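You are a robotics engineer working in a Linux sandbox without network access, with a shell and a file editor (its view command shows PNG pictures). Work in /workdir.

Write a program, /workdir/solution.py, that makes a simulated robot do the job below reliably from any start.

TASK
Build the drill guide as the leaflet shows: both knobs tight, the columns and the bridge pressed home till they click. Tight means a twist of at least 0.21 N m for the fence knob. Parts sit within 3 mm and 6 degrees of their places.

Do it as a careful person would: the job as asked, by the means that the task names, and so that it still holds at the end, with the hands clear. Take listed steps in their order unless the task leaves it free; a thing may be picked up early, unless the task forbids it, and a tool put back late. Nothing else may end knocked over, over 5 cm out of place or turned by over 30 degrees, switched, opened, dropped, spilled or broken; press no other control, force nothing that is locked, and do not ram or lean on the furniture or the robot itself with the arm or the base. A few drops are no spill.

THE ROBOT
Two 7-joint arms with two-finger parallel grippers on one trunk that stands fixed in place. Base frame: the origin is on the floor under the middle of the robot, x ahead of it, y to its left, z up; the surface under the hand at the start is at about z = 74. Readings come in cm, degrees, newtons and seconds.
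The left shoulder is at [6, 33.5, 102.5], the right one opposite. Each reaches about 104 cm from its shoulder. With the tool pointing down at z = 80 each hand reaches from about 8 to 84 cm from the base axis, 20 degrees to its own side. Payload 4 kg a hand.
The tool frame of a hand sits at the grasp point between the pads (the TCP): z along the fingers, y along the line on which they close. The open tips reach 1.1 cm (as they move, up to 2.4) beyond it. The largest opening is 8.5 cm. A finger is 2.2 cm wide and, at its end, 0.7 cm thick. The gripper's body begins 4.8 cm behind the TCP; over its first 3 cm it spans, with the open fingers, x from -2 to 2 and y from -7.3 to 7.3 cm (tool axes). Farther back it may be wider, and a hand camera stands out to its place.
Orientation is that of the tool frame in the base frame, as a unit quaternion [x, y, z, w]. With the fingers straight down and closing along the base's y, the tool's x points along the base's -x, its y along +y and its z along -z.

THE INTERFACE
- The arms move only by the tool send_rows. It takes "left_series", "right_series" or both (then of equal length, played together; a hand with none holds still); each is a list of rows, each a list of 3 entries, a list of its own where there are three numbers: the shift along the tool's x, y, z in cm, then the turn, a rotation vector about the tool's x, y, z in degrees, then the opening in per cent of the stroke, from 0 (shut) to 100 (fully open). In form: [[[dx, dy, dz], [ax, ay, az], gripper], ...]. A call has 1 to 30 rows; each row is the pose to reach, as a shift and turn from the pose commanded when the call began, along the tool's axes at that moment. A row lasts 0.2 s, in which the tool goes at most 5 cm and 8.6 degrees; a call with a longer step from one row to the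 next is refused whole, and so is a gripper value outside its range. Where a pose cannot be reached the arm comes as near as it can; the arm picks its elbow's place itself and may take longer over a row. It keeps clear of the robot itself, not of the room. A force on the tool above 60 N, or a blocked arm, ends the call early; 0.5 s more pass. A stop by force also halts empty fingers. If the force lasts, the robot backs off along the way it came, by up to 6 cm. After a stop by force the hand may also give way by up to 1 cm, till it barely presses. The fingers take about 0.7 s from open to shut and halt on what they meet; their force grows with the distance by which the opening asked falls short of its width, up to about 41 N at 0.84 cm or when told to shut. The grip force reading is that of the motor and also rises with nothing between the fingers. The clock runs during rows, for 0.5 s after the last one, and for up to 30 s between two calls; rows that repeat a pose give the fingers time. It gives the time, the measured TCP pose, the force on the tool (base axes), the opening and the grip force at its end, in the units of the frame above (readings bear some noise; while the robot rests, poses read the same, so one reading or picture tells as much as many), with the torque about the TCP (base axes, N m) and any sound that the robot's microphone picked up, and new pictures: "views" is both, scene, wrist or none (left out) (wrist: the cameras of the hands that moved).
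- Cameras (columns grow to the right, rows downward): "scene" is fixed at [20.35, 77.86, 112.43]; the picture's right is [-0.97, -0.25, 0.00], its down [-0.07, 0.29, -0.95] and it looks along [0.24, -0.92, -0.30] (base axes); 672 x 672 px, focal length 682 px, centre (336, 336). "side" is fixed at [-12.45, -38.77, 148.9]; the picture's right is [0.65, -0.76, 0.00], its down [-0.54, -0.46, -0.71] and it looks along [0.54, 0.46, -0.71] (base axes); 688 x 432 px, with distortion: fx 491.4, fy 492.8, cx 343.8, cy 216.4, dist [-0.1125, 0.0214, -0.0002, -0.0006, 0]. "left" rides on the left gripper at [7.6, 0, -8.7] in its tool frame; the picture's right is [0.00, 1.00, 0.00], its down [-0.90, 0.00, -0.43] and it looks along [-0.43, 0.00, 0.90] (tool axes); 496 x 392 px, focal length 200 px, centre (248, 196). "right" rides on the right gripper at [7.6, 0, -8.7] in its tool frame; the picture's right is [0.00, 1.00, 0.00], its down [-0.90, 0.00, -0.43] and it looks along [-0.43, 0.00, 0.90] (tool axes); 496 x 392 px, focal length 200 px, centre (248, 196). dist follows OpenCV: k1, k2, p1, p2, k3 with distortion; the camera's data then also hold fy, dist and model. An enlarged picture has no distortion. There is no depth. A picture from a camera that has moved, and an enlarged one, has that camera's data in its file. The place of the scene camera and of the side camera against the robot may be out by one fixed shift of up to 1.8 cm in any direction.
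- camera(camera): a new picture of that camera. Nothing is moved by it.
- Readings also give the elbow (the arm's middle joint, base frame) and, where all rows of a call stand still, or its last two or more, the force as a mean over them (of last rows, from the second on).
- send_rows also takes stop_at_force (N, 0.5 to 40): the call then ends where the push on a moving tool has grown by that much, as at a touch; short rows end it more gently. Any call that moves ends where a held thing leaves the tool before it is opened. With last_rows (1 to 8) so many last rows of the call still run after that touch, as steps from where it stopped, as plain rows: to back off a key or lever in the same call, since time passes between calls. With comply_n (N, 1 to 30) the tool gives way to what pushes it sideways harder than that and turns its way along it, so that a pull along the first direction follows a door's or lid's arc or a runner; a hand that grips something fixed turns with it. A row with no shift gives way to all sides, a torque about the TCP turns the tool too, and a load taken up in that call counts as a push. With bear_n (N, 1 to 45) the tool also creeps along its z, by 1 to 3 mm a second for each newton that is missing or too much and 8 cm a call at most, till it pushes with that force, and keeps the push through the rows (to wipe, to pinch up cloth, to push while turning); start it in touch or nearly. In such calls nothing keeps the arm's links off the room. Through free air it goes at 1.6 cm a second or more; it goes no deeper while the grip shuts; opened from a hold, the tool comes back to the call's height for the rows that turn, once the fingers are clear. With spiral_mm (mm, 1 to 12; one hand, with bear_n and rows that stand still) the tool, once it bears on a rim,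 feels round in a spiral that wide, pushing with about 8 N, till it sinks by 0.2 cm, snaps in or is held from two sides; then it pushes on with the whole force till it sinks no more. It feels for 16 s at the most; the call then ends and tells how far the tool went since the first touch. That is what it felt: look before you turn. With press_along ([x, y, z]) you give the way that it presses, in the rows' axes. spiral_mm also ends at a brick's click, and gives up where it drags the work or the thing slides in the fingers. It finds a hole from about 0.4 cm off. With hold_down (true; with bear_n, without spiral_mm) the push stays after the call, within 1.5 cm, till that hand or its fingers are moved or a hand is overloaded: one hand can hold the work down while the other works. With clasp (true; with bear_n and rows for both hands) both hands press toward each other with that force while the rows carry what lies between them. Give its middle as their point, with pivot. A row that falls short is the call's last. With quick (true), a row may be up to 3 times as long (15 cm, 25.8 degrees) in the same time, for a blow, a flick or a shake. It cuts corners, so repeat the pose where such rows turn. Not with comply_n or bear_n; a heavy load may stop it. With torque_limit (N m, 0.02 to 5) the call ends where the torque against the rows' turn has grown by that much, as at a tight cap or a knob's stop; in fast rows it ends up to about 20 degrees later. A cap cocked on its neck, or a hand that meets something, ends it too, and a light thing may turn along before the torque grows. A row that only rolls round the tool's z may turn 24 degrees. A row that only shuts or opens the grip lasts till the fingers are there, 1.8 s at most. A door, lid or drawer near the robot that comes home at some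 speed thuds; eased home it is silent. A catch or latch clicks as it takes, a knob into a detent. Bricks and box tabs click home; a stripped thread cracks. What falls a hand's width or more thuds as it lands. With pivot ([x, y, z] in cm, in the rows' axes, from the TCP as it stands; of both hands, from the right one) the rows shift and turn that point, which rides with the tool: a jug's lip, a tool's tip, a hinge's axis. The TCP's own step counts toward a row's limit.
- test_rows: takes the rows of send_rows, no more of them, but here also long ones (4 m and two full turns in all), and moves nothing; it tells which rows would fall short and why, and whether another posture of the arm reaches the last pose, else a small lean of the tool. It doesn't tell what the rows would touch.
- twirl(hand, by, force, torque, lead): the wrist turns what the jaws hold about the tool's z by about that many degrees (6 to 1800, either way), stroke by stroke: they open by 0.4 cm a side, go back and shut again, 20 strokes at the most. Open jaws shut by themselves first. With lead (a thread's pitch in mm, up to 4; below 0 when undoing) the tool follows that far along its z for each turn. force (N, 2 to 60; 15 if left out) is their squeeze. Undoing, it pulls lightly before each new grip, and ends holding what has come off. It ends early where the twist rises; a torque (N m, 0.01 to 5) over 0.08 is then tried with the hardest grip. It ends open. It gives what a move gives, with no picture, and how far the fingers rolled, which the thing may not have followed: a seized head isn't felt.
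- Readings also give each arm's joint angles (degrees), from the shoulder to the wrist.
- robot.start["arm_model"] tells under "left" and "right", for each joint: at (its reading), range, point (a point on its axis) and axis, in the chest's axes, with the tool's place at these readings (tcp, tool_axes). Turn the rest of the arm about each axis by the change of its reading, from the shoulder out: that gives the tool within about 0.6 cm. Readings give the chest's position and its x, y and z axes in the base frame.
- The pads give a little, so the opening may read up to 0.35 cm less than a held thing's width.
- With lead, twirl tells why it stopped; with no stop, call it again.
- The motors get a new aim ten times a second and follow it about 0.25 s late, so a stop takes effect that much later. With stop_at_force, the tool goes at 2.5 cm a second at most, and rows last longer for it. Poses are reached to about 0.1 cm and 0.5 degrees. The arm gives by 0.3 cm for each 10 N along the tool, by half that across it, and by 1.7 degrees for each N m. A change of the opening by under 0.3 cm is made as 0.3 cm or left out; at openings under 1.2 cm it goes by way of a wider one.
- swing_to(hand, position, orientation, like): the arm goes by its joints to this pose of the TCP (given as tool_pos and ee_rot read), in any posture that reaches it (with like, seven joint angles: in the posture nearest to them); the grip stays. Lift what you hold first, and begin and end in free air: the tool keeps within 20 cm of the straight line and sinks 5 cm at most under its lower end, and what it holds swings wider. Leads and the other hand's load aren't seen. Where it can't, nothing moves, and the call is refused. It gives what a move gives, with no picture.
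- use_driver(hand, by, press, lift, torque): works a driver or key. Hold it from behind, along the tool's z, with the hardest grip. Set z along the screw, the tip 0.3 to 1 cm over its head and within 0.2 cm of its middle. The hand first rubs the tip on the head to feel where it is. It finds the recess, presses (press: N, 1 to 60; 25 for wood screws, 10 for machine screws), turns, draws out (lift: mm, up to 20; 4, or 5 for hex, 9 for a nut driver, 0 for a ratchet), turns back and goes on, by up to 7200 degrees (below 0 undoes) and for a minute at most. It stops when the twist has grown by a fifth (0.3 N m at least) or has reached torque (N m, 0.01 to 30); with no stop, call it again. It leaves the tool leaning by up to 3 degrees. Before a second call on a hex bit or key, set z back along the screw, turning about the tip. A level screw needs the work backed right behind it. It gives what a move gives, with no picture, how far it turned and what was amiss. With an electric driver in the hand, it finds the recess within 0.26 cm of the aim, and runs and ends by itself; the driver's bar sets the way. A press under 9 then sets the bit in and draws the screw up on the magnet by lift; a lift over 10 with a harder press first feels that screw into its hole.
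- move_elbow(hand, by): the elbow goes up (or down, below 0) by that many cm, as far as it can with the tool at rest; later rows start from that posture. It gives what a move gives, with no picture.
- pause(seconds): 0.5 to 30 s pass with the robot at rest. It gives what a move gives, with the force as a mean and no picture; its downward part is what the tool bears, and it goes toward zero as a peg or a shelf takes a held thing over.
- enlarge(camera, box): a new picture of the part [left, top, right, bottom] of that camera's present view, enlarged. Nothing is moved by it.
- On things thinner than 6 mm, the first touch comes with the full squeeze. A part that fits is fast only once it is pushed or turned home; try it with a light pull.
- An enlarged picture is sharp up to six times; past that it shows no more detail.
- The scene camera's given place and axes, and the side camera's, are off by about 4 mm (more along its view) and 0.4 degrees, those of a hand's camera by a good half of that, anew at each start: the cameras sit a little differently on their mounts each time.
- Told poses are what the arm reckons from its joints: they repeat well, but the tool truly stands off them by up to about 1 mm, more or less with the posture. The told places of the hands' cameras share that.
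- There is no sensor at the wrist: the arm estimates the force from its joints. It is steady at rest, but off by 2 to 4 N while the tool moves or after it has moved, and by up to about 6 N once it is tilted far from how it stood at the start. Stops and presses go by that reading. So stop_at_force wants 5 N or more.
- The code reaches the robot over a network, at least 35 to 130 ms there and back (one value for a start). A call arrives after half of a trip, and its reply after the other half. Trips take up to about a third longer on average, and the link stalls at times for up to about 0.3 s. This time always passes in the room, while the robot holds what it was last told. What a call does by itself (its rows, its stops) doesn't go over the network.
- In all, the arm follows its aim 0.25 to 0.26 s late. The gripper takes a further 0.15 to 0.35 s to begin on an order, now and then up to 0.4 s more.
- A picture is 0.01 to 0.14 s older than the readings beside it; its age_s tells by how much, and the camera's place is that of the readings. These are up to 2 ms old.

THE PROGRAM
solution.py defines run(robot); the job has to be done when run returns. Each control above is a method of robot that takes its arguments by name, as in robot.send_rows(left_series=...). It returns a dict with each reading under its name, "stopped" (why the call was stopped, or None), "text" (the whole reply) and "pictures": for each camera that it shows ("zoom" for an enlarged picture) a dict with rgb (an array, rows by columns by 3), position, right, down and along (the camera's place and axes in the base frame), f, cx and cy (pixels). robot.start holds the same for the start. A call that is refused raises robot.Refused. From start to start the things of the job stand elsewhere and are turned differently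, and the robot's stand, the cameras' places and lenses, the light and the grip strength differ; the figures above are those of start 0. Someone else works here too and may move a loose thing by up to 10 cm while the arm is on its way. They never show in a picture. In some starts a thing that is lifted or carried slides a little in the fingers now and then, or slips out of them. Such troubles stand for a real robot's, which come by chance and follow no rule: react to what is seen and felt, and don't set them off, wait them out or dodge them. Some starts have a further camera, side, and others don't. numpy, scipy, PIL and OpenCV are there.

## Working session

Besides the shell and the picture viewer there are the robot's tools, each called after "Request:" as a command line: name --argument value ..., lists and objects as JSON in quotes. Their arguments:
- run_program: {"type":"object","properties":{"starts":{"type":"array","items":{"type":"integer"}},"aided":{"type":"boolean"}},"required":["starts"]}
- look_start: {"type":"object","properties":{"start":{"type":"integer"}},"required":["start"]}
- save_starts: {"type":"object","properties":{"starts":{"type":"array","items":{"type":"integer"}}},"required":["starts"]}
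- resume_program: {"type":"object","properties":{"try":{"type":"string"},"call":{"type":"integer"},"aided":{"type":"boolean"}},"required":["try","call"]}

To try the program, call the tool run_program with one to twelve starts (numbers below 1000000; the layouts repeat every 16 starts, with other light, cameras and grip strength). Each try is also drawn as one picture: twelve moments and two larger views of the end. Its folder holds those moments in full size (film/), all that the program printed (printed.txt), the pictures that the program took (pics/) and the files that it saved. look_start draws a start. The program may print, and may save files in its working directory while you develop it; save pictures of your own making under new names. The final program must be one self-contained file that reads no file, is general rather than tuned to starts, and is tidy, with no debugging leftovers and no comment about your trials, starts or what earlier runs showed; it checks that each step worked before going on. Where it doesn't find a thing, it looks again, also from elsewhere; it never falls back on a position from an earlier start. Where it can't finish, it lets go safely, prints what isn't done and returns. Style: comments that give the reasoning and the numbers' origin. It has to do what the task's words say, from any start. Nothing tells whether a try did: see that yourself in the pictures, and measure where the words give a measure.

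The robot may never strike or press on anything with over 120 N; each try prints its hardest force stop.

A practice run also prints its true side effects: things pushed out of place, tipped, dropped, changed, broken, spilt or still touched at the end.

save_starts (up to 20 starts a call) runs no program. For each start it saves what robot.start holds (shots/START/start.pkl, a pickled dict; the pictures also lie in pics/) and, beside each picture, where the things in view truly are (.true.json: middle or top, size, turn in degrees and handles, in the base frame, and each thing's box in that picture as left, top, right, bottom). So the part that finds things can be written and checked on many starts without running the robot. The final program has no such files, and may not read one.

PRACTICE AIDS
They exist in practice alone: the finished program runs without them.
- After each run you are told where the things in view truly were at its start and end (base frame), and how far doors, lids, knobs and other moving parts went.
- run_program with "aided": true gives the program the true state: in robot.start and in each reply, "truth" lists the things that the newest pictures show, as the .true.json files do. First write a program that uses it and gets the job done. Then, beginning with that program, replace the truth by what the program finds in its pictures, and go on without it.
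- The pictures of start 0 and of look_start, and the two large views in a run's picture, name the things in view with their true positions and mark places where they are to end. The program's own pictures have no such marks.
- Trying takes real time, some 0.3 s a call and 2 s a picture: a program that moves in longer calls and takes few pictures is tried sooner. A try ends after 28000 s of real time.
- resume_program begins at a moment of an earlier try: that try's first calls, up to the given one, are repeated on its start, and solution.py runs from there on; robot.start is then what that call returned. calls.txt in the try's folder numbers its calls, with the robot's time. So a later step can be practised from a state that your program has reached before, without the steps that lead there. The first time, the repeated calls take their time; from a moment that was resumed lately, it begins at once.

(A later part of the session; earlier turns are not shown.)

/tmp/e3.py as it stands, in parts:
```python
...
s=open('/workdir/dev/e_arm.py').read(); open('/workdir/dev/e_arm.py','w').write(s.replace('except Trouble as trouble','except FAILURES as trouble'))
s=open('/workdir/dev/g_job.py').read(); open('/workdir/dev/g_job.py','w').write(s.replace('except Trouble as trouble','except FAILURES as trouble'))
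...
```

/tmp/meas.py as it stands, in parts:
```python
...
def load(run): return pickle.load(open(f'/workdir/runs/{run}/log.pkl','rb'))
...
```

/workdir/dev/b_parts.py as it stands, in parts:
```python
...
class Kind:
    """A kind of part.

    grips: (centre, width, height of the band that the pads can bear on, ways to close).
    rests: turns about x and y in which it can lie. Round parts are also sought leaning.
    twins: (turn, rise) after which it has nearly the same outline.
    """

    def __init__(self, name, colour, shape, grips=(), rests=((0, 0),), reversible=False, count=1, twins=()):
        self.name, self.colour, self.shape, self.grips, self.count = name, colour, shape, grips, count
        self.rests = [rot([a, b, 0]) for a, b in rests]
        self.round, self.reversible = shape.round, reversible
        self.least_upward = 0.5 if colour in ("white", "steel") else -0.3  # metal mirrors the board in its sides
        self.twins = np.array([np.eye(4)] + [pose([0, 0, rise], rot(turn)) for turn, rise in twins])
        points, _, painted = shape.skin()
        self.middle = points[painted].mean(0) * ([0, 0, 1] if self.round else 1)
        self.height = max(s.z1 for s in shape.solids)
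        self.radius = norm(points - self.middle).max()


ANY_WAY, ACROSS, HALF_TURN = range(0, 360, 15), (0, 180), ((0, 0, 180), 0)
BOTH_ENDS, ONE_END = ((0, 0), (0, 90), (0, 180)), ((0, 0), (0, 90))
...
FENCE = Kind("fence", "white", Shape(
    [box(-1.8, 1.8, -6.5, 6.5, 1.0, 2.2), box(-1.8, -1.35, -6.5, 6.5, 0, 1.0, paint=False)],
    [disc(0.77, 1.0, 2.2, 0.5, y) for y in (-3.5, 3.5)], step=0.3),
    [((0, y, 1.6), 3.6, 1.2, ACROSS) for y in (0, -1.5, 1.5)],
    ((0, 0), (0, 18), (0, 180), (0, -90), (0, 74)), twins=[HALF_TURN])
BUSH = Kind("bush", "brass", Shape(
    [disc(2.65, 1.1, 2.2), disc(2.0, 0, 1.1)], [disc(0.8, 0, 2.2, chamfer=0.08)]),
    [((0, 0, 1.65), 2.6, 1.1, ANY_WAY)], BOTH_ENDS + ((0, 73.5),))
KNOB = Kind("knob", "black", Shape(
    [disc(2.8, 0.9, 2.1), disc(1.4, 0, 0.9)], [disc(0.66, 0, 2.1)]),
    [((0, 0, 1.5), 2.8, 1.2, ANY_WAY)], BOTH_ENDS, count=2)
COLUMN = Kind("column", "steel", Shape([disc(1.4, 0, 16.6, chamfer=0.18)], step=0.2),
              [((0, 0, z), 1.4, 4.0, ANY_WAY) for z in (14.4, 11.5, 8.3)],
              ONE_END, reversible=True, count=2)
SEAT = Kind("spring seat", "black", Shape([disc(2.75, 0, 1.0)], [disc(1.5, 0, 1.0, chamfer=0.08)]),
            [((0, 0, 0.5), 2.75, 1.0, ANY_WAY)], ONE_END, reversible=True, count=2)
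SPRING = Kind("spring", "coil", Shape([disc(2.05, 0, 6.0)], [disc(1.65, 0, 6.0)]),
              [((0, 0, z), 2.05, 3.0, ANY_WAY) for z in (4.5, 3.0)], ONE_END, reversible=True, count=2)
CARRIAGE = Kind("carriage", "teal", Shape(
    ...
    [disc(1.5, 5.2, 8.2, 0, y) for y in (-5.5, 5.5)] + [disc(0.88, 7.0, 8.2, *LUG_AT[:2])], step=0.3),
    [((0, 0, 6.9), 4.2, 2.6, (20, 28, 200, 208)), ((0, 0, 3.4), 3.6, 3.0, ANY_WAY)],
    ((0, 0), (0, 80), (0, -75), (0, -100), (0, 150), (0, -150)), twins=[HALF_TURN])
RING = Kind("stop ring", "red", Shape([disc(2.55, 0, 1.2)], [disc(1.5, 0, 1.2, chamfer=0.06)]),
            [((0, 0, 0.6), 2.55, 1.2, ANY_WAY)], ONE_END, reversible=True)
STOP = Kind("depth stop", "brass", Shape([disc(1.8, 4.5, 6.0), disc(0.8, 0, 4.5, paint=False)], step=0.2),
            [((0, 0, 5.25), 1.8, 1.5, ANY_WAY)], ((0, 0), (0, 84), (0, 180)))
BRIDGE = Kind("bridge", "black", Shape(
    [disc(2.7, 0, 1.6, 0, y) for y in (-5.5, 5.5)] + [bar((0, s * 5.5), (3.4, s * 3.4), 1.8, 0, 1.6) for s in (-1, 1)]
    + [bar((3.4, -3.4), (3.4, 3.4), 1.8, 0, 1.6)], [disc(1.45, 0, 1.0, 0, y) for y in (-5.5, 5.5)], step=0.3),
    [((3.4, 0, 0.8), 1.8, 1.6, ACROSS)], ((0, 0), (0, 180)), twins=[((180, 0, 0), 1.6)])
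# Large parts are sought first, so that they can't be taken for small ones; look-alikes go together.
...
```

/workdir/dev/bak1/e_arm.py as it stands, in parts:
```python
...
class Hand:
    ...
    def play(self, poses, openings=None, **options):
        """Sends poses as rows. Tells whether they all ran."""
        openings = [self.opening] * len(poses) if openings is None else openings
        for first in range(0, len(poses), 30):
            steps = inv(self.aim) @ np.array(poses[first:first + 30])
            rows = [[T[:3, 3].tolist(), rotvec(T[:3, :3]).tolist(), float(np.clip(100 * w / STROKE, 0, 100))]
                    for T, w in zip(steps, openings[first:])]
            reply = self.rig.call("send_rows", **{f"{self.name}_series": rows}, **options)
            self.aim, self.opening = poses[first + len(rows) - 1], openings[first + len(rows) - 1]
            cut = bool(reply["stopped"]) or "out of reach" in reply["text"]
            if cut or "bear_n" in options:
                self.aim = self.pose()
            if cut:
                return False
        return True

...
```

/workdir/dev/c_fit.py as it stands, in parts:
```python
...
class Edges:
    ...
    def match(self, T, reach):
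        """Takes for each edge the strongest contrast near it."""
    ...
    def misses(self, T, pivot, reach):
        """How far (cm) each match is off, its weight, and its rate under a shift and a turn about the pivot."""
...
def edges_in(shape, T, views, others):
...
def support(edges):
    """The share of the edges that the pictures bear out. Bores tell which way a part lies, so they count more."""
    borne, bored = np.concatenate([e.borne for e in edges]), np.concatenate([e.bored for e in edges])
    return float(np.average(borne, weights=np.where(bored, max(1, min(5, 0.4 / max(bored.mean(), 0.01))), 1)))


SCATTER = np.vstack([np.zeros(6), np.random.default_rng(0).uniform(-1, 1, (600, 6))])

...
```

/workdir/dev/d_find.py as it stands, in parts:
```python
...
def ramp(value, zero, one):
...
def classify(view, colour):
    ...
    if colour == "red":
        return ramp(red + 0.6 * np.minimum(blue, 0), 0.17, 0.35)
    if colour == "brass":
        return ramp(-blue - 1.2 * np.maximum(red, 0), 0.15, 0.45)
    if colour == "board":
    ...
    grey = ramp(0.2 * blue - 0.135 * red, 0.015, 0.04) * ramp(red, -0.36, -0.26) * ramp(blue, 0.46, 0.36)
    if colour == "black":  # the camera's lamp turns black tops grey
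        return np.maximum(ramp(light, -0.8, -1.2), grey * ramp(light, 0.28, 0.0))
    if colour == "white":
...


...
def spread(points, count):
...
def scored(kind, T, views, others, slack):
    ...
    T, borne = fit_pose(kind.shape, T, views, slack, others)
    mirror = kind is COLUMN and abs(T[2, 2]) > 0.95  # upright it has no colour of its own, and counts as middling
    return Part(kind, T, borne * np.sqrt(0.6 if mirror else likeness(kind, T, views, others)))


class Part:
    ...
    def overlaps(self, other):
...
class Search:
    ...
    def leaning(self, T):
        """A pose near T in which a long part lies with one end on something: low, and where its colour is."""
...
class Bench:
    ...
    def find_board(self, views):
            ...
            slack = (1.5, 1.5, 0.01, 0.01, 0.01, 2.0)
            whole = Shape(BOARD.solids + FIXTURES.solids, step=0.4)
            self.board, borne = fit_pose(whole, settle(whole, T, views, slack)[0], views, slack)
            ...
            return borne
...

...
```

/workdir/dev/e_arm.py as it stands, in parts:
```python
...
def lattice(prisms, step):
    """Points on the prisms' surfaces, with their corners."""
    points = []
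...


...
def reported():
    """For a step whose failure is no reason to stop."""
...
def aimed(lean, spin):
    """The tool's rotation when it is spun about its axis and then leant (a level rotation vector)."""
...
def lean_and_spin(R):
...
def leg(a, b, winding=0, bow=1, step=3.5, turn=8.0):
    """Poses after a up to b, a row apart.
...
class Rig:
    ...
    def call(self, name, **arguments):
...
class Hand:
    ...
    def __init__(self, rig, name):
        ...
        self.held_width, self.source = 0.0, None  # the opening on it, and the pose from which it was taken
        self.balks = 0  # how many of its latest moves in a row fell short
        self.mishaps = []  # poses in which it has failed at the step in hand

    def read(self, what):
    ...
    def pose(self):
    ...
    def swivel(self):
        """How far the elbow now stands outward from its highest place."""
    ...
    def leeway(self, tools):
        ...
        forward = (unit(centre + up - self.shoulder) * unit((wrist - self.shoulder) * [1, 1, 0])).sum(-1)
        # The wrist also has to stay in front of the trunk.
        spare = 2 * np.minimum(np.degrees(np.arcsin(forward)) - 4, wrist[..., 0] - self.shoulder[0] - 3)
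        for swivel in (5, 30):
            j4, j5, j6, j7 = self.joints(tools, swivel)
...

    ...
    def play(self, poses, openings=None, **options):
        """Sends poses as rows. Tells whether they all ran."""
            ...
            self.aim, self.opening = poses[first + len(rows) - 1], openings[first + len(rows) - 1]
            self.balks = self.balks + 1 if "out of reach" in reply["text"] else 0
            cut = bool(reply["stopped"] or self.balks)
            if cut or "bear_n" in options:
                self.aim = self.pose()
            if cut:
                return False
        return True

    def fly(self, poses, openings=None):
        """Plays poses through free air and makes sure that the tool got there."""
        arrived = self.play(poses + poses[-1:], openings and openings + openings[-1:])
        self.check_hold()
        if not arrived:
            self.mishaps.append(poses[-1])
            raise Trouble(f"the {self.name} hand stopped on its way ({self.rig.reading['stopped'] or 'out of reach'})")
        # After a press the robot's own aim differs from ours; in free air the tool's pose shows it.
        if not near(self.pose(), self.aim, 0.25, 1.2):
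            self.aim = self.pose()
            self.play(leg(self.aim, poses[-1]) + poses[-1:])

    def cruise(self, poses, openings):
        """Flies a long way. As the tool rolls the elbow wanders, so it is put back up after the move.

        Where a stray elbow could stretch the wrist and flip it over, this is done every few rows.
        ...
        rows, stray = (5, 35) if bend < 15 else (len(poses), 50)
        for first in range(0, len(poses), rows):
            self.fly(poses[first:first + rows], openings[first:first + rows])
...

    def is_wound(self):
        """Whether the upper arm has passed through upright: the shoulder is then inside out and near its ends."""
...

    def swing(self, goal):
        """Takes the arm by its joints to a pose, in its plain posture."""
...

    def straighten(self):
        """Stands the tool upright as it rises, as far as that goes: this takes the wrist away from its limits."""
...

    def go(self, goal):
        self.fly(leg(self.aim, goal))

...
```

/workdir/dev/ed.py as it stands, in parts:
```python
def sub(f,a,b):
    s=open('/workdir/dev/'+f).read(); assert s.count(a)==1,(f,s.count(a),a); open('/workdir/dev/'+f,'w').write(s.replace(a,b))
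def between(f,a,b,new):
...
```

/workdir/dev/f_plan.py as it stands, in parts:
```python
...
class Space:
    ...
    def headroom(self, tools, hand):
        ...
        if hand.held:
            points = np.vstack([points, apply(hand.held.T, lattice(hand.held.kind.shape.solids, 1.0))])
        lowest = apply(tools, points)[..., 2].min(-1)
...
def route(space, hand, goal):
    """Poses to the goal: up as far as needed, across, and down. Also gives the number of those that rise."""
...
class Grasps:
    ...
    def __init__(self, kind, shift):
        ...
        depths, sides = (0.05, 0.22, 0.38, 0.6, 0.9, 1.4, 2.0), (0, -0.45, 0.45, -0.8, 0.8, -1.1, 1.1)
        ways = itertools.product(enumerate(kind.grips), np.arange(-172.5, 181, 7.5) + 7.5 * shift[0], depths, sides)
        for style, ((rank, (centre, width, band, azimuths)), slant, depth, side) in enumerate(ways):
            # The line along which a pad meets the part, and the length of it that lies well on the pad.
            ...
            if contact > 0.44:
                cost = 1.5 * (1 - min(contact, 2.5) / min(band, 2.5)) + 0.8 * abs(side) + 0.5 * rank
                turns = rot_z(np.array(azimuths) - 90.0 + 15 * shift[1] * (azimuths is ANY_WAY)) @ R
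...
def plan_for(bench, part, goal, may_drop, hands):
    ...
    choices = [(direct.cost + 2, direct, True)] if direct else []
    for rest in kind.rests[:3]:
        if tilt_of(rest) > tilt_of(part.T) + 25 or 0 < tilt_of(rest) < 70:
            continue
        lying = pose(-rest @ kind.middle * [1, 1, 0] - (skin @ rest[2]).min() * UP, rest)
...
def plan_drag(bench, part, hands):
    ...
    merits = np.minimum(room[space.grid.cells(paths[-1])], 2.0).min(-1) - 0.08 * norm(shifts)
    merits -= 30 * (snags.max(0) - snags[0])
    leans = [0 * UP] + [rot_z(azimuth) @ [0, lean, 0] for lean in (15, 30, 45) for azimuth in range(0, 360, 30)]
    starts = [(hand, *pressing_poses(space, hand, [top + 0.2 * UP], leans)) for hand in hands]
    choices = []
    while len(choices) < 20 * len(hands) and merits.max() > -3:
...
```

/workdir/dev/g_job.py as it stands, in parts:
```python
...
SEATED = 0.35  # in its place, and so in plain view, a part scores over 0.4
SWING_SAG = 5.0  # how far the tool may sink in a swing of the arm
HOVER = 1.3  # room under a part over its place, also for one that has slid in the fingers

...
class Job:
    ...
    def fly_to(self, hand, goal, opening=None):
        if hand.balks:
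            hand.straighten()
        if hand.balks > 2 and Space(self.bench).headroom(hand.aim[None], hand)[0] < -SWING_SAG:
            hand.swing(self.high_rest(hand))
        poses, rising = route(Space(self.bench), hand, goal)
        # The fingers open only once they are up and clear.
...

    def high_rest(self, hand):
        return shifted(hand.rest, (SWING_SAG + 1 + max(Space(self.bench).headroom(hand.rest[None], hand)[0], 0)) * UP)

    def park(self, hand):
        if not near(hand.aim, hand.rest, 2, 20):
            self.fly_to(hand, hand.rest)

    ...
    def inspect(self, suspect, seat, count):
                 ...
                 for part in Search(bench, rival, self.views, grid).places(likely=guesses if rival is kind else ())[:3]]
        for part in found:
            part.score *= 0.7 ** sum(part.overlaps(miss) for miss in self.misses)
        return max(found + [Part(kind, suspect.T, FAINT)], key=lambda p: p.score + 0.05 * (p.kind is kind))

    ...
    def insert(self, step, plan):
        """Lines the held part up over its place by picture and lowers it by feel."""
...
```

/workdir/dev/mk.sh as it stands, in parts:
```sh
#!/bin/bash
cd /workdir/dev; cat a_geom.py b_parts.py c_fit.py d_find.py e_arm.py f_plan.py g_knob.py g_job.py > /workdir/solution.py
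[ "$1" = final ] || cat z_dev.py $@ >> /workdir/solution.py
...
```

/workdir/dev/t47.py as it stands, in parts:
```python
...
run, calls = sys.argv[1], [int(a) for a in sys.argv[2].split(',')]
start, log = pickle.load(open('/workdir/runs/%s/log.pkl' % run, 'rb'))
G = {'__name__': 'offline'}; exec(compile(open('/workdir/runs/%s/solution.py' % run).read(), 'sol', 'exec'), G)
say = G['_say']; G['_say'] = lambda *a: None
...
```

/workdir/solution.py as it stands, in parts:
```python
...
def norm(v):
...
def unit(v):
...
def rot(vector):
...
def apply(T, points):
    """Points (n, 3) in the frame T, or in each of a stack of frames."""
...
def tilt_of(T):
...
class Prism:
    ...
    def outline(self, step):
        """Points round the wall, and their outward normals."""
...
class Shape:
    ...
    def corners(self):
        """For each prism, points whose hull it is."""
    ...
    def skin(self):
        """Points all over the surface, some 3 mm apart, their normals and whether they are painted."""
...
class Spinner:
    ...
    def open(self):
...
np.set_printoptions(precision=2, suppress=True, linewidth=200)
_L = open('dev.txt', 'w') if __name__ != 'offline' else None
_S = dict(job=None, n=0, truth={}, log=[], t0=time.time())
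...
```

```bash
cd /workdir/dev; cat > /tmp/e4.py <<'EOF'
import sys; sys.path.insert(0,'/workdir/dev')
from ed import *
# --- parts: grips with costs, stops
sub('b_parts.py','''    grips: (centre, width, height of the band that the pads can bear on, ways to close).
    rests: turns about x and y in which it can lie. Round parts are also sought leaning.
    twins: (turn, rise) after which it has nearly the same outline.
    """

    def __init__(self, name, colour, shape, grips=(), rests=((0, 0),), reversible=False, count=1, twins=()):
        self.name, self.colour, self.shape, self.grips, self.count = name, colour, shape, grips, count
        self.rests = [rot([a, b, 0]) for a, b in rests]
''','''    grips: (centre, width, height of the band that the pads can bear on, ways to close, cost).
    stops: turns about x and y in which it may be set down on its way.
    falls: further turns in which it may come to lie. Round parts are also sought leaning.
    twins: (turn, rise) after which it has nearly the same outline.
    """

    def __init__(self, name, colour, shape, grips=(), stops=((0, 0),), falls=(), reversible=False, count=1, twins=()):
        self.name, self.colour, self.shape, self.grips, self.count = name, colour, shape, grips, count
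        self.stops = [rot([a, b, 0]) for a, b in stops]
        self.rests = self.stops + [rot([a, b, 0]) for a, b in falls]
''')
sub('b_parts.py','''    [((0, y, 1.6), 3.6, 1.2, ACROSS) for y in (0, -1.5, 1.5)],
    ((0, 0), (0, 18), (0, 180), (0, -90), (0, 74)), twins=[HALF_TURN])''','''    [((0, y, 1.6), 3.6, 1.2, ACROSS, 0.4 * abs(y)) for y in (0, -1.5, 1.5)],
    ((0, 0), (0, 180), (90, 0), (-90, 0)), ((0, 18), (0, -90), (0, 90)), twins=[HALF_TURN])''')
sub('b_parts.py','2.6, 1.1, ANY_WAY)], BOTH_ENDS + ((0, 73.5),))','2.6, 1.1, ANY_WAY, 0)], BOTH_ENDS, ((0, 73.5),))')
sub('b_parts.py','2.8, 1.2, ANY_WAY)]','2.8, 1.2, ANY_WAY, 0)]')
sub('b_parts.py','[((0, 0, z), 1.4, 4.0, ANY_WAY) for z in (14.4, 11.5, 8.3)]','[((0, 0, z), 1.4, 4.0, ANY_WAY, cost) for z, cost in ((14.4, 0), (11.5, 0.5), (8.3, 1))]')
sub('b_parts.py','2.75, 1.0, ANY_WAY)]','2.75, 1.0, ANY_WAY, 0)]')
sub('b_parts.py','''[((0, 0, z), 2.05, 3.0, ANY_WAY) for z in (4.5, 3.0)], ONE_END''','''[((0, 0, z), 2.05, 3.0, ANY_WAY, cost) for z, cost in ((4.5, 0), (3.0, 0.5))],
              ONE_END''')
sub('b_parts.py','''(20, 28, 200, 208)), ((0, 0, 3.4), 3.6, 3.0, ANY_WAY)],
    ((0, 0), (0, 80), (0, -75), (0, -100)''','''(20, 28, 200, 208), 0), ((0, 0, 3.4), 3.6, 3.0, ANY_WAY, 0.5)],
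    ((0, 0), (0, 80), (0, -75)), ((0, -100)''')
sub('b_parts.py','2.55, 1.2, ANY_WAY)]','2.55, 1.2, ANY_WAY, 0)]')
sub('b_parts.py','1.8, 1.5, ANY_WAY)]','1.8, 1.5, ANY_WAY, 0)]')
sub('b_parts.py','''    [((3.4, 0, 0.8), 1.8, 1.6, ACROSS)], ((0, 0), (0, 180)), twins=[((180, 0, 0), 1.6)])''',
'''    # The grips on its ends are poor, but only they can turn it over, by way of standing it on its bow.
    [((3.4, 0, 0.8), 1.8, 1.6, ACROSS, 0)] + [((0, y, 0.8), 2.7, 1.6, (90, 270), 5) for y in (-5.5, 5.5)],
    BOTH_ENDS, ((0, -90),), twins=[((180, 0, 0), 1.6)])''')
sub('f_plan.py','itertools.product(enumerate(kind.grips), np.arange','itertools.product(kind.grips, np.arange')
sub('f_plan.py','((rank, (centre, width, band, azimuths)), slant, depth, side)','((centre, width, band, azimuths, extra), slant, depth, side)')
sub('f_plan.py','+ 0.5 * rank','+ extra')
sub('f_plan.py','''    for rest in kind.rests[:3]:
        if tilt_of(rest) > tilt_of(part.T) + 25 or 0 < tilt_of(rest) < 70:
''','''    for rest in kind.stops:
        if tilt_of(rest) > tilt_of(part.T) + 25:
''')
# --- load in headroom
sub('f_plan.py','apply(hand.held.T, lattice(hand.held.kind.shape.solids, 1.0))','apply(hand.held.T, spread(hand.held.kind.shape.skin()[0], 600))')
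sub('e_arm.py','''    """Points on the prisms' surfaces, with their corners."""''','''    """Points on the surfaces of boxes, with their corners, and of discs about the z axis."""''')
# --- topple flat parts that stand on edge
sub('f_plan.py','''    merits -= 30 * (snags.max(0) - snags[0])
''','''    merits -= 30 * (snags.max(0) - snags[0])
    if part.kind in (FENCE, BRIDGE):  # standing on edge, they are drawn so as to topple right side up
        merits -= 2 * (1 + unit(shifts) @ part.T[:3, 2]) * norm(part.T[:2, 2])
''')
# --- black is not dark red
sub('d_find.py','''    if colour == "black":  # the camera's lamp turns black tops grey
        return np.maximum(ramp(light, -0.8, -1.2), ''','''    if colour == "black":  # red reads as dark in green; the camera's lamp turns black tops grey
        return np.maximum(ramp(light + np.maximum(red, 0), -0.8, -1.2), ''')
# --- sockets
sub('c_fit.py','''SCATTER = np.vstack(''','''def bores_seen(shape, T, views, others):
    """The share of the bores' rims that the pictures bear out; 0 if none would be in sight."""
    borne = [0.0]
    for e in edges_in(shape, T, views, others):
        e.match(T, 0.1)
        e.misses(T, T[:3, 3], 0.1)
        borne += list(e.borne[e.bored])
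    return np.mean(borne)


SCATTER = np.vstack(''')
sub('d_find.py','''    mirror = kind is COLUMN''','''    if kind is BRIDGE:  # turned over, it differs only in showing its sockets
        own, turned = (bores_seen(kind.shape, twin, views, others) for twin in T @ kind.twins)
        borne *= ramp(turned - own, 0.7, 0.1)
    mirror = kind is COLUMN''')
# --- a candidate in the place of a known part
sub('g_job.py','''            part.score *= 0.7 ** sum(part.overlaps(miss) for miss in self.misses)
''','''            rivals = self.misses + [other for other in bench.loose if other.score > part.score]
            part.score *= 0.7 ** sum(part.overlaps(other) for other in rivals)
''')
sub('g_job.py','''        for part in found:
            rivals''','''        for part in found:  # a fit is doubtful where the fingers found nothing, or where another part fitted better
            rivals''')
# --- reach and recovery
sub('e_arm.py','''        # The wrist also has to stay in front of the trunk.
        spare = 2 * np.minimum(np.degrees(np.arcsin(forward)) - 4, wrist[..., 0] - self.shoulder[0] - 3)
''','''        # The wrist also has to stay in front of the trunk, and some 20 cm from the other arm at rest.
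        ahead, across = wrist[..., 0] - self.shoulder[0], -self.side * wrist[..., 1]
        spare = 2 * np.minimum.reduce([np.degrees(np.arcsin(forward)) - 4, ahead - 3, np.minimum(ahead, 30) - across])
''')
sub('e_arm.py','''            self.balks = self.balks + 1 if "out of reach" in reply["text"] else 0
            cut = bool(reply["stopped"] or self.balks)
''','''            cut = bool(reply["stopped"]) or "out of reach" in reply["text"]
''')
sub('e_arm.py','''        self.balks = 0  # how many of its latest moves in a row fell short''','''        self.balks = 0  # how many moves have fallen short since it last got all the way somewhere''')
sub('e_arm.py','''            self.mishaps.append(poses[-1])
            raise''','''            self.mishaps.append(poses[-1])
            self.balks += 1
            raise''')
between('e_arm.py','''        for first in range(0, len(poses), rows):''','''    def is_wound(self):''','''        balks = self.balks
        try:
            for first in range(0, len(poses), rows):
                self.fly(poses[first:first + rows], openings[first:first + rows])
                if abs(self.swivel() - 10) > stray:
                    self.rig.call("move_elbow", hand=self.name, by=25)
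                    self.fly([self.aim])
        except Trouble:
            if self.balks > balks:
                self.retrace(poses)
            raise
        self.balks = 0

    def retrace(self, poses):
        """Backs out of a dead end, some rows along the way by which it came."""
        reached = norm(norm((np.array(poses) - self.aim) * [20, 20, 20, 1])).argmin()  # 3 degrees count as 1 cm
        self.play(leg(self.aim, poses[reached]) + poses[max(reached - 8, 0):reached][::-1])

    def is_flipped(self):
        """Whether the wrist has passed through straight: it then has to roll to its ends to point down."""
        return self.read("joint angles")[5] < -5

''')
between('e_arm.py','''    def straighten(self):''','''    def go(self, goal):''','''    def climb(self, height):
        """Rises to a height; failing that, it tries with the tool coming upright. Tells whether it got there."""
        for R in (self.aim[:3, :3], aimed([0, 0, 0], lean_and_spin(self.aim[:3, :3])[1])):
            if self.aim[2, 3] < height - 1:
                self.play(leg(self.aim, pose([*self.aim[:2, 3], height], R)))
        return self.aim[2, 3] >= height - 1

''')
between('g_job.py','''        if hand.balks:
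''','''        poses, rising = route(''','''        if (hand.balks > 1 or hand.is_flipped()) and hand.climb(self.high_rest(hand)[2, 3]):
            with reported():
                hand.swing(self.high_rest(hand))
''')
between('g_job.py','''    def high_rest(self, hand):''','''    def park(self, hand):''','''    def high_rest(self, hand):
        """The place of rest, so high that the hand and its load clear the guide in a swing."""
        hang = 2 * hand.held.kind.radius if hand.held else 0
        return pose([*hand.rest[:2, 3], self.bench.table + SWING_HEIGHT + max(hang - 6, 0)], hand.rest[:3, :3])

''')
sub('g_job.py','''SWING_SAG = 5.0  # how far the tool may sink in a swing of the arm
''','''SWING_HEIGHT = 33.0  # the guide stands 20 over the table, and in a swing of the arm the tool may sink by 5 and tilt
''')
EOF
python /tmp/e4.py; ./mk.sh; awk 'length>120{print FILENAME": "FNR": "length}' [a-g]_*.py
cat > mkstate.py <<'EOF'
"""mkstate.py RUN CALL...: dumps the job's state after those calls to cache/J_run_call.pkl"""
import pickle, sys, numpy as np
class Stop(BaseException): pass
run=sys.argv[1]; want=[int(a) for a in sys.argv[2:]]
start, log = pickle.load(open('/workdir/runs/%s/log.pkl' % run, 'rb'))
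G = {'__name__': 'offline'}
exec(compile(open('/workdir/runs/%s/solution.py' % run).read(), 'sol', 'exec'), G)
G['_say'] = lambda *a: None
def dump(n):
    j=G['_S']['job']; b=j.bench; names = {id(G[n]): n for n in ('FIXTURES', 'TUB')}
    d=dict(start={k:v for k,v in start.items() if k!='pictures'}, reading={k:v for k,v in j.rig.reading.items() if k!='pictures'}, table=b.table, base=b.base.copy(), board=b.board, floor=b.floor, clutter=b.clutter, fixed=[(names[id(s)], T) for s, T in b.fixed], loose=[(p.kind.name, p.T, p.score) for p in b.loose], built=[(k.name, T) for k, T in b.built],
        hands=[(h.lens.mount,h.lens.gains,h.aim,h.opening) for h in j.hands], active=j.hands.index(j.active))
    pickle.dump(d,open('/workdir/dev/cache/J_%s_%d.pkl'%(run,n),'wb')); print('dumped',n,flush=True)
class R:
    class Refused(Exception): pass
    n = 0
    def __getattr__(s, name):
        def f(**k):
            if s.n in want: dump(s.n)
            if s.n >= max(want): raise Stop()
            nm, kk, rr = log[s.n]; s.n += 1
            assert nm == name, (s.n, nm, name)
            return rr
        return f
r = R(); r.start = start
try: G['run'](r)
except Stop: pass
EOF
(export OMP_NUM_THREADS=1; nohup python mkstate.py 031_start107 913 > /tmp/m107.log 2>&1 &) ; (export OMP_NUM_THREADS=1; python mkstate.py 031_start103 57 | tail -1); tail -25 dv.py
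```

```text
2499 /workdir/solution.py
dumped 57
    job=Job(R()); b=job.bench
    b.base,b.board,b.floor,b.clutter=d['base'],d['board'],d['floor'],d['clutter']
    b.fixed=[(globals()[n],T) for n,T in d['fixed']]; b.loose=[Part(KINDS[n],T,s) for n,T,s in d['loose']]; b.built=[(KINDS[n],T) for n,T in d['built']]
    return job
def show_plan(job,part,p,direct):
    B=job.bench.base[:3,3]
    print(part.kind.name,p.hand.name,direct,'cost %.1f w %.1f gap %.2f drop %.1f lean %.0f %.0f'%(p.cost,p.width,p.gap,p.drop,180-tilt_of(part.T@p.grasp),180-tilt_of(p.goal@p.grasp)),'tcp in part',p.grasp[:3,3],'goal',p.goal[:3,3]-B,'tilt %.0f yaw %.0f'%(tilt_of(p.goal),yaw_of(p.goal)),flush=True)
def chain(job,part,step):
    for _ in range(4):
        t0=time.process_time()
        try: p,direct=plan_for(job.bench,part,job.bench.base@step.start,step.may_drop,[(h,0) for h in job.hands])
        except Trouble as e: print(e); return
        print('%.0fs'%(time.process_time()-t0),end=' '); show_plan(job,part,p,direct)
        if direct: return
        part.T=p.goal
def drop_cases(run):
    d=pickle.load(open('/workdir/dev/cache/D_%s.pkl'%run,'rb'))
    for c in d['cases']:
        b=Bench(74.); b.base,b.board,b.floor,b.clutter=c['base'],c['board'],d['floor'],d['clutter']
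        b.fixed=[(globals()[n],T) for n,T in c['fixed']]; b.loose=[Part(KINDS[n],T,s) for n,T,s in c['loose']]; b.built=[(KINDS[n],T) for n,T in c['built']]
        V=[]
        for v in c['views']:
            l=Lens(); l.mount,l.gains=v['mount'],v['gains']; V.append(View(v['pic'],l,[(gripper(round(abs(v['width']),1)),v['tool'])]))
        c['start']=d['start']
        yield c,b,V
```

```bash
cd /workdir/dev; ls -la; ls cache | tail -20; cat /tmp/m107.log | tail -5; wc -l *.py | tail -70
```

```text
total 440
drwxr-xr-x 6 agent agent  4096 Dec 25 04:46 .
drwxr-xr-x 8 agent agent  4096 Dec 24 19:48 ..
-rw-r--r-- 1 agent agent   278 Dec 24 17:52 M13left.pkl
-rw-r--r-- 1 agent agent   278 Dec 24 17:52 M13right.pkl
-rw-r--r-- 1 agent agent 12724 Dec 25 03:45 a_geom.py
-rw-r--r-- 1 agent agent  6718 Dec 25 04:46 b_parts.py
drwxr-xr-x 2 agent agent  4096 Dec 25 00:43 bak1
drwxr-xr-x 2 agent agent  4096 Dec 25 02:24 bak2
drwxr-xr-x 2 agent agent  4096 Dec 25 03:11 bak3
-rw-r--r-- 1 agent agent 13325 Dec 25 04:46 c_fit.py
drwxr-xr-x 2 agent agent  4096 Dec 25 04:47 cache
-rw-r--r-- 1 agent agent 22480 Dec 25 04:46 d_find.py
-rw-r--r-- 1 agent agent  5679 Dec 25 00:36 dv.py
-rw-r--r-- 1 agent agent 16416 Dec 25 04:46 e_arm.py
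-rw-r--r-- 1 agent agent   342 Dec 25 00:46 ed.py
-rw-r--r-- 1 agent agent 16825 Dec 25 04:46 f_plan.py
-rw-r--r-- 1 agent agent 31518 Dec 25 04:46 g_job.py
-rw-r--r-- 1 agent agent  4716 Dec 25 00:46 g_knob.py
-rw-r--r-- 1 agent agent  1594 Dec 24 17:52 kin.py
-rw-r--r-- 1 agent agent   983 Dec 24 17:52 kin_body.py
-rw-r--r-- 1 agent agent   815 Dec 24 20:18 knobs.py
-rwxr-xr-x 1 agent agent   402 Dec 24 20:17 lg.sh
-rw-r--r-- 1 agent agent  1960 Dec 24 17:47 meas.py
-rwxr-xr-x 1 agent agent   266 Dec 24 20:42 mk.sh
-rw-r--r-- 1 agent agent  1251 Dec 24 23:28 mkset.py
-rw-r--r-- 1 agent agent  1464 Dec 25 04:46 mkstate.py
-rw-r--r-- 1 agent agent   464 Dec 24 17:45 mont.py
-rw-r--r-- 1 agent agent  2573 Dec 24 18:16 p12.py
-rw-r--r-- 1 agent agent  2668 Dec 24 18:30 p_survey.py
-rw-r--r-- 1 agent agent  3775 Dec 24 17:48 probe_lib.py
-rw-r--r-- 1 agent agent  1118 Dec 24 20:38 replay.py
-rw-r--r-- 1 agent agent   400 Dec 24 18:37 t1.py
-rw-r--r-- 1 agent agent   957 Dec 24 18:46 t10.py
-rw-r--r-- 1 agent agent   838 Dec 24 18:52 t11.py
-rw-r--r-- 1 agent agent   872 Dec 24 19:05 t12.py
-rw-r--r-- 1 agent agent   291 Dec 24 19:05 t13.py
-rw-r--r-- 1 agent agent   606 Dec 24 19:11 t14.py
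-rw-r--r-- 1 agent agent   812 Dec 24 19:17 t15.py
-rw-r--r-- 1 agent agent  1751 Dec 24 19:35 t16.py
-rw-r--r-- 1 agent agent   476 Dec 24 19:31 t17.py
-rw-r--r-- 1 agent agent  1294 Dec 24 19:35 t18.py
-rw-r--r-- 1 agent agent  1689 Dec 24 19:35 t19.py
-rw-r--r-- 1 agent agent  1612 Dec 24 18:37 t2.py
-rw-r--r-- 1 agent agent   186 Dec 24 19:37 t20.py
-rw-r--r-- 1 agent agent  1086 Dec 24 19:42 t21.py
-rw-r--r-- 1 agent agent   817 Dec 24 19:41 t22.py
-rw-r--r-- 1 agent agent   670 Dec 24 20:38 t23.py
-rw-r--r-- 1 agent agent  1039 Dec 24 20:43 t24.py
-rw-r--r-- 1 agent agent   437 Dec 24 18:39 t3.py
-rw-r--r-- 1 agent agent   463 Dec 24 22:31 t30.py
-rw-r--r-- 1 agent agent  1067 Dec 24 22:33 t31.py
-rw-r--r-- 1 agent agent   537 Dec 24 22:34 t32.py
-rw-r--r-- 1 agent agent  1085 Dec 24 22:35 t33.py
-rw-r--r-- 1 agent agent   660 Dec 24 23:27 t34.py
-rw-r--r-- 1 agent agent   538 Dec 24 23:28 t35.py
-rw-r--r-- 1 agent agent   710 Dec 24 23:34 t36.py
-rw-r--r-- 1 agent agent   432 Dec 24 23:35 t37.py
-rw-r--r-- 1 agent agent   244 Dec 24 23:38 t38.py
-rw-r--r-- 1 agent agent  2379 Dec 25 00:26 t39.py
-rw-r--r-- 1 agent agent   524 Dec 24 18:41 t4.py
-rw-r--r-- 1 agent agent   402 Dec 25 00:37 t40.py
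-rw-r--r-- 1 agent agent   590 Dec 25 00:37 t41.py
-rw-r--r-- 1 agent agent   927 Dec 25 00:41 t42.py
-rw-r--r-- 1 agent agent   784 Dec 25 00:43 t43.py
-rw-r--r-- 1 agent agent   882 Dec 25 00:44 t44.py
-rw-r--r-- 1 agent agent  1102 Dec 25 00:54 t45.py
-rw-r--r-- 1 agent agent   510 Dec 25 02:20 t46.py
-rw-r--r-- 1 agent agent  1245 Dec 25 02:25 t47.py
-rw-r--r-- 1 agent agent  1246 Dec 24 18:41 t5.py
-rw-r--r-- 1 agent agent   501 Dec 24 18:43 t6.py
-rw-r--r-- 1 agent agent   440 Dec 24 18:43 t7.py
-rw-r--r-- 1 agent agent   800 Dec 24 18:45 t8.py
-rw-r--r-- 1 agent agent   690 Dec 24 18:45 t9.py
-rw-r--r-- 1 agent agent  1663 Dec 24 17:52 t_cal.py
-rw-r--r-- 1 agent agent  3852 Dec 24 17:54 t_dims.py
-rw-r--r-- 1 agent agent  1319 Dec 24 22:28 turns.py
-rw-r--r-- 1 agent agent   892 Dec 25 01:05 x_drop.py
-rw-r--r-- 1 agent agent   757 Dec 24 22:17 x_nofence.py
-rw-r--r-- 1 agent agent   298 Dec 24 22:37 x_unwind.py
-rw-r--r-- 1 agent agent  7358 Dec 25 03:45 z_dev.py
cal27.pkl
cal28.pkl
cal30.pkl
cal31.pkl
parts16.pkl
parts17.pkl
parts18.pkl
parts19.pkl
parts20.pkl
parts21.pkl
parts22.pkl
parts23.pkl
parts24.pkl
parts25.pkl
parts26.pkl
parts27.pkl
parts28.pkl
parts30.pkl
parts31.pkl
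r74.pkl
    99 b_parts.py
   272 c_fit.py
   415 d_find.py
    92 dv.py
   345 e_arm.py
     4 ed.py
   290 f_plan.py
   589 g_job.py
    96 g_knob.py
    23 kin.py
    17 kin_body.py
    13 knobs.py
    34 meas.py
    18 mkset.py
    27 mkstate.py
    10 mont.py
    41 p12.py
    44 p_survey.py
    62 probe_lib.py
    25 replay.py
     5 t1.py
    14 t10.py
    15 t11.py
    13 t12.py
     6 t13.py
    11 t14.py
    10 t15.py
    25 t16.py
    12 t17.py
    20 t18.py
    24 t19.py
    29 t2.py
     4 t20.py
    15 t21.py
    13 t22.py
    13 t23.py
    17 t24.py
     8 t3.py
    11 t30.py
    17 t31.py
    10 t32.py
    20 t33.py
    10 t34.py
     7 t35.py
    11 t36.py
     5 t37.py
     6 t38.py
    41 t39.py
    11 t4.py
     6 t40.py
    12 t41.py
    16 t42.py
    16 t43.py
    14 t44.py
    17 t45.py
     9 t46.py
    26 t47.py
    22 t5.py
    13 t6.py
     8 t7.py
    12 t8.py
    10 t9.py
    29 t_cal.py
    44 t_dims.py
    22 turns.py
    16 x_drop.py
    13 x_nofence.py
     7 x_unwind.py
   104 z_dev.py
  3624 total
```

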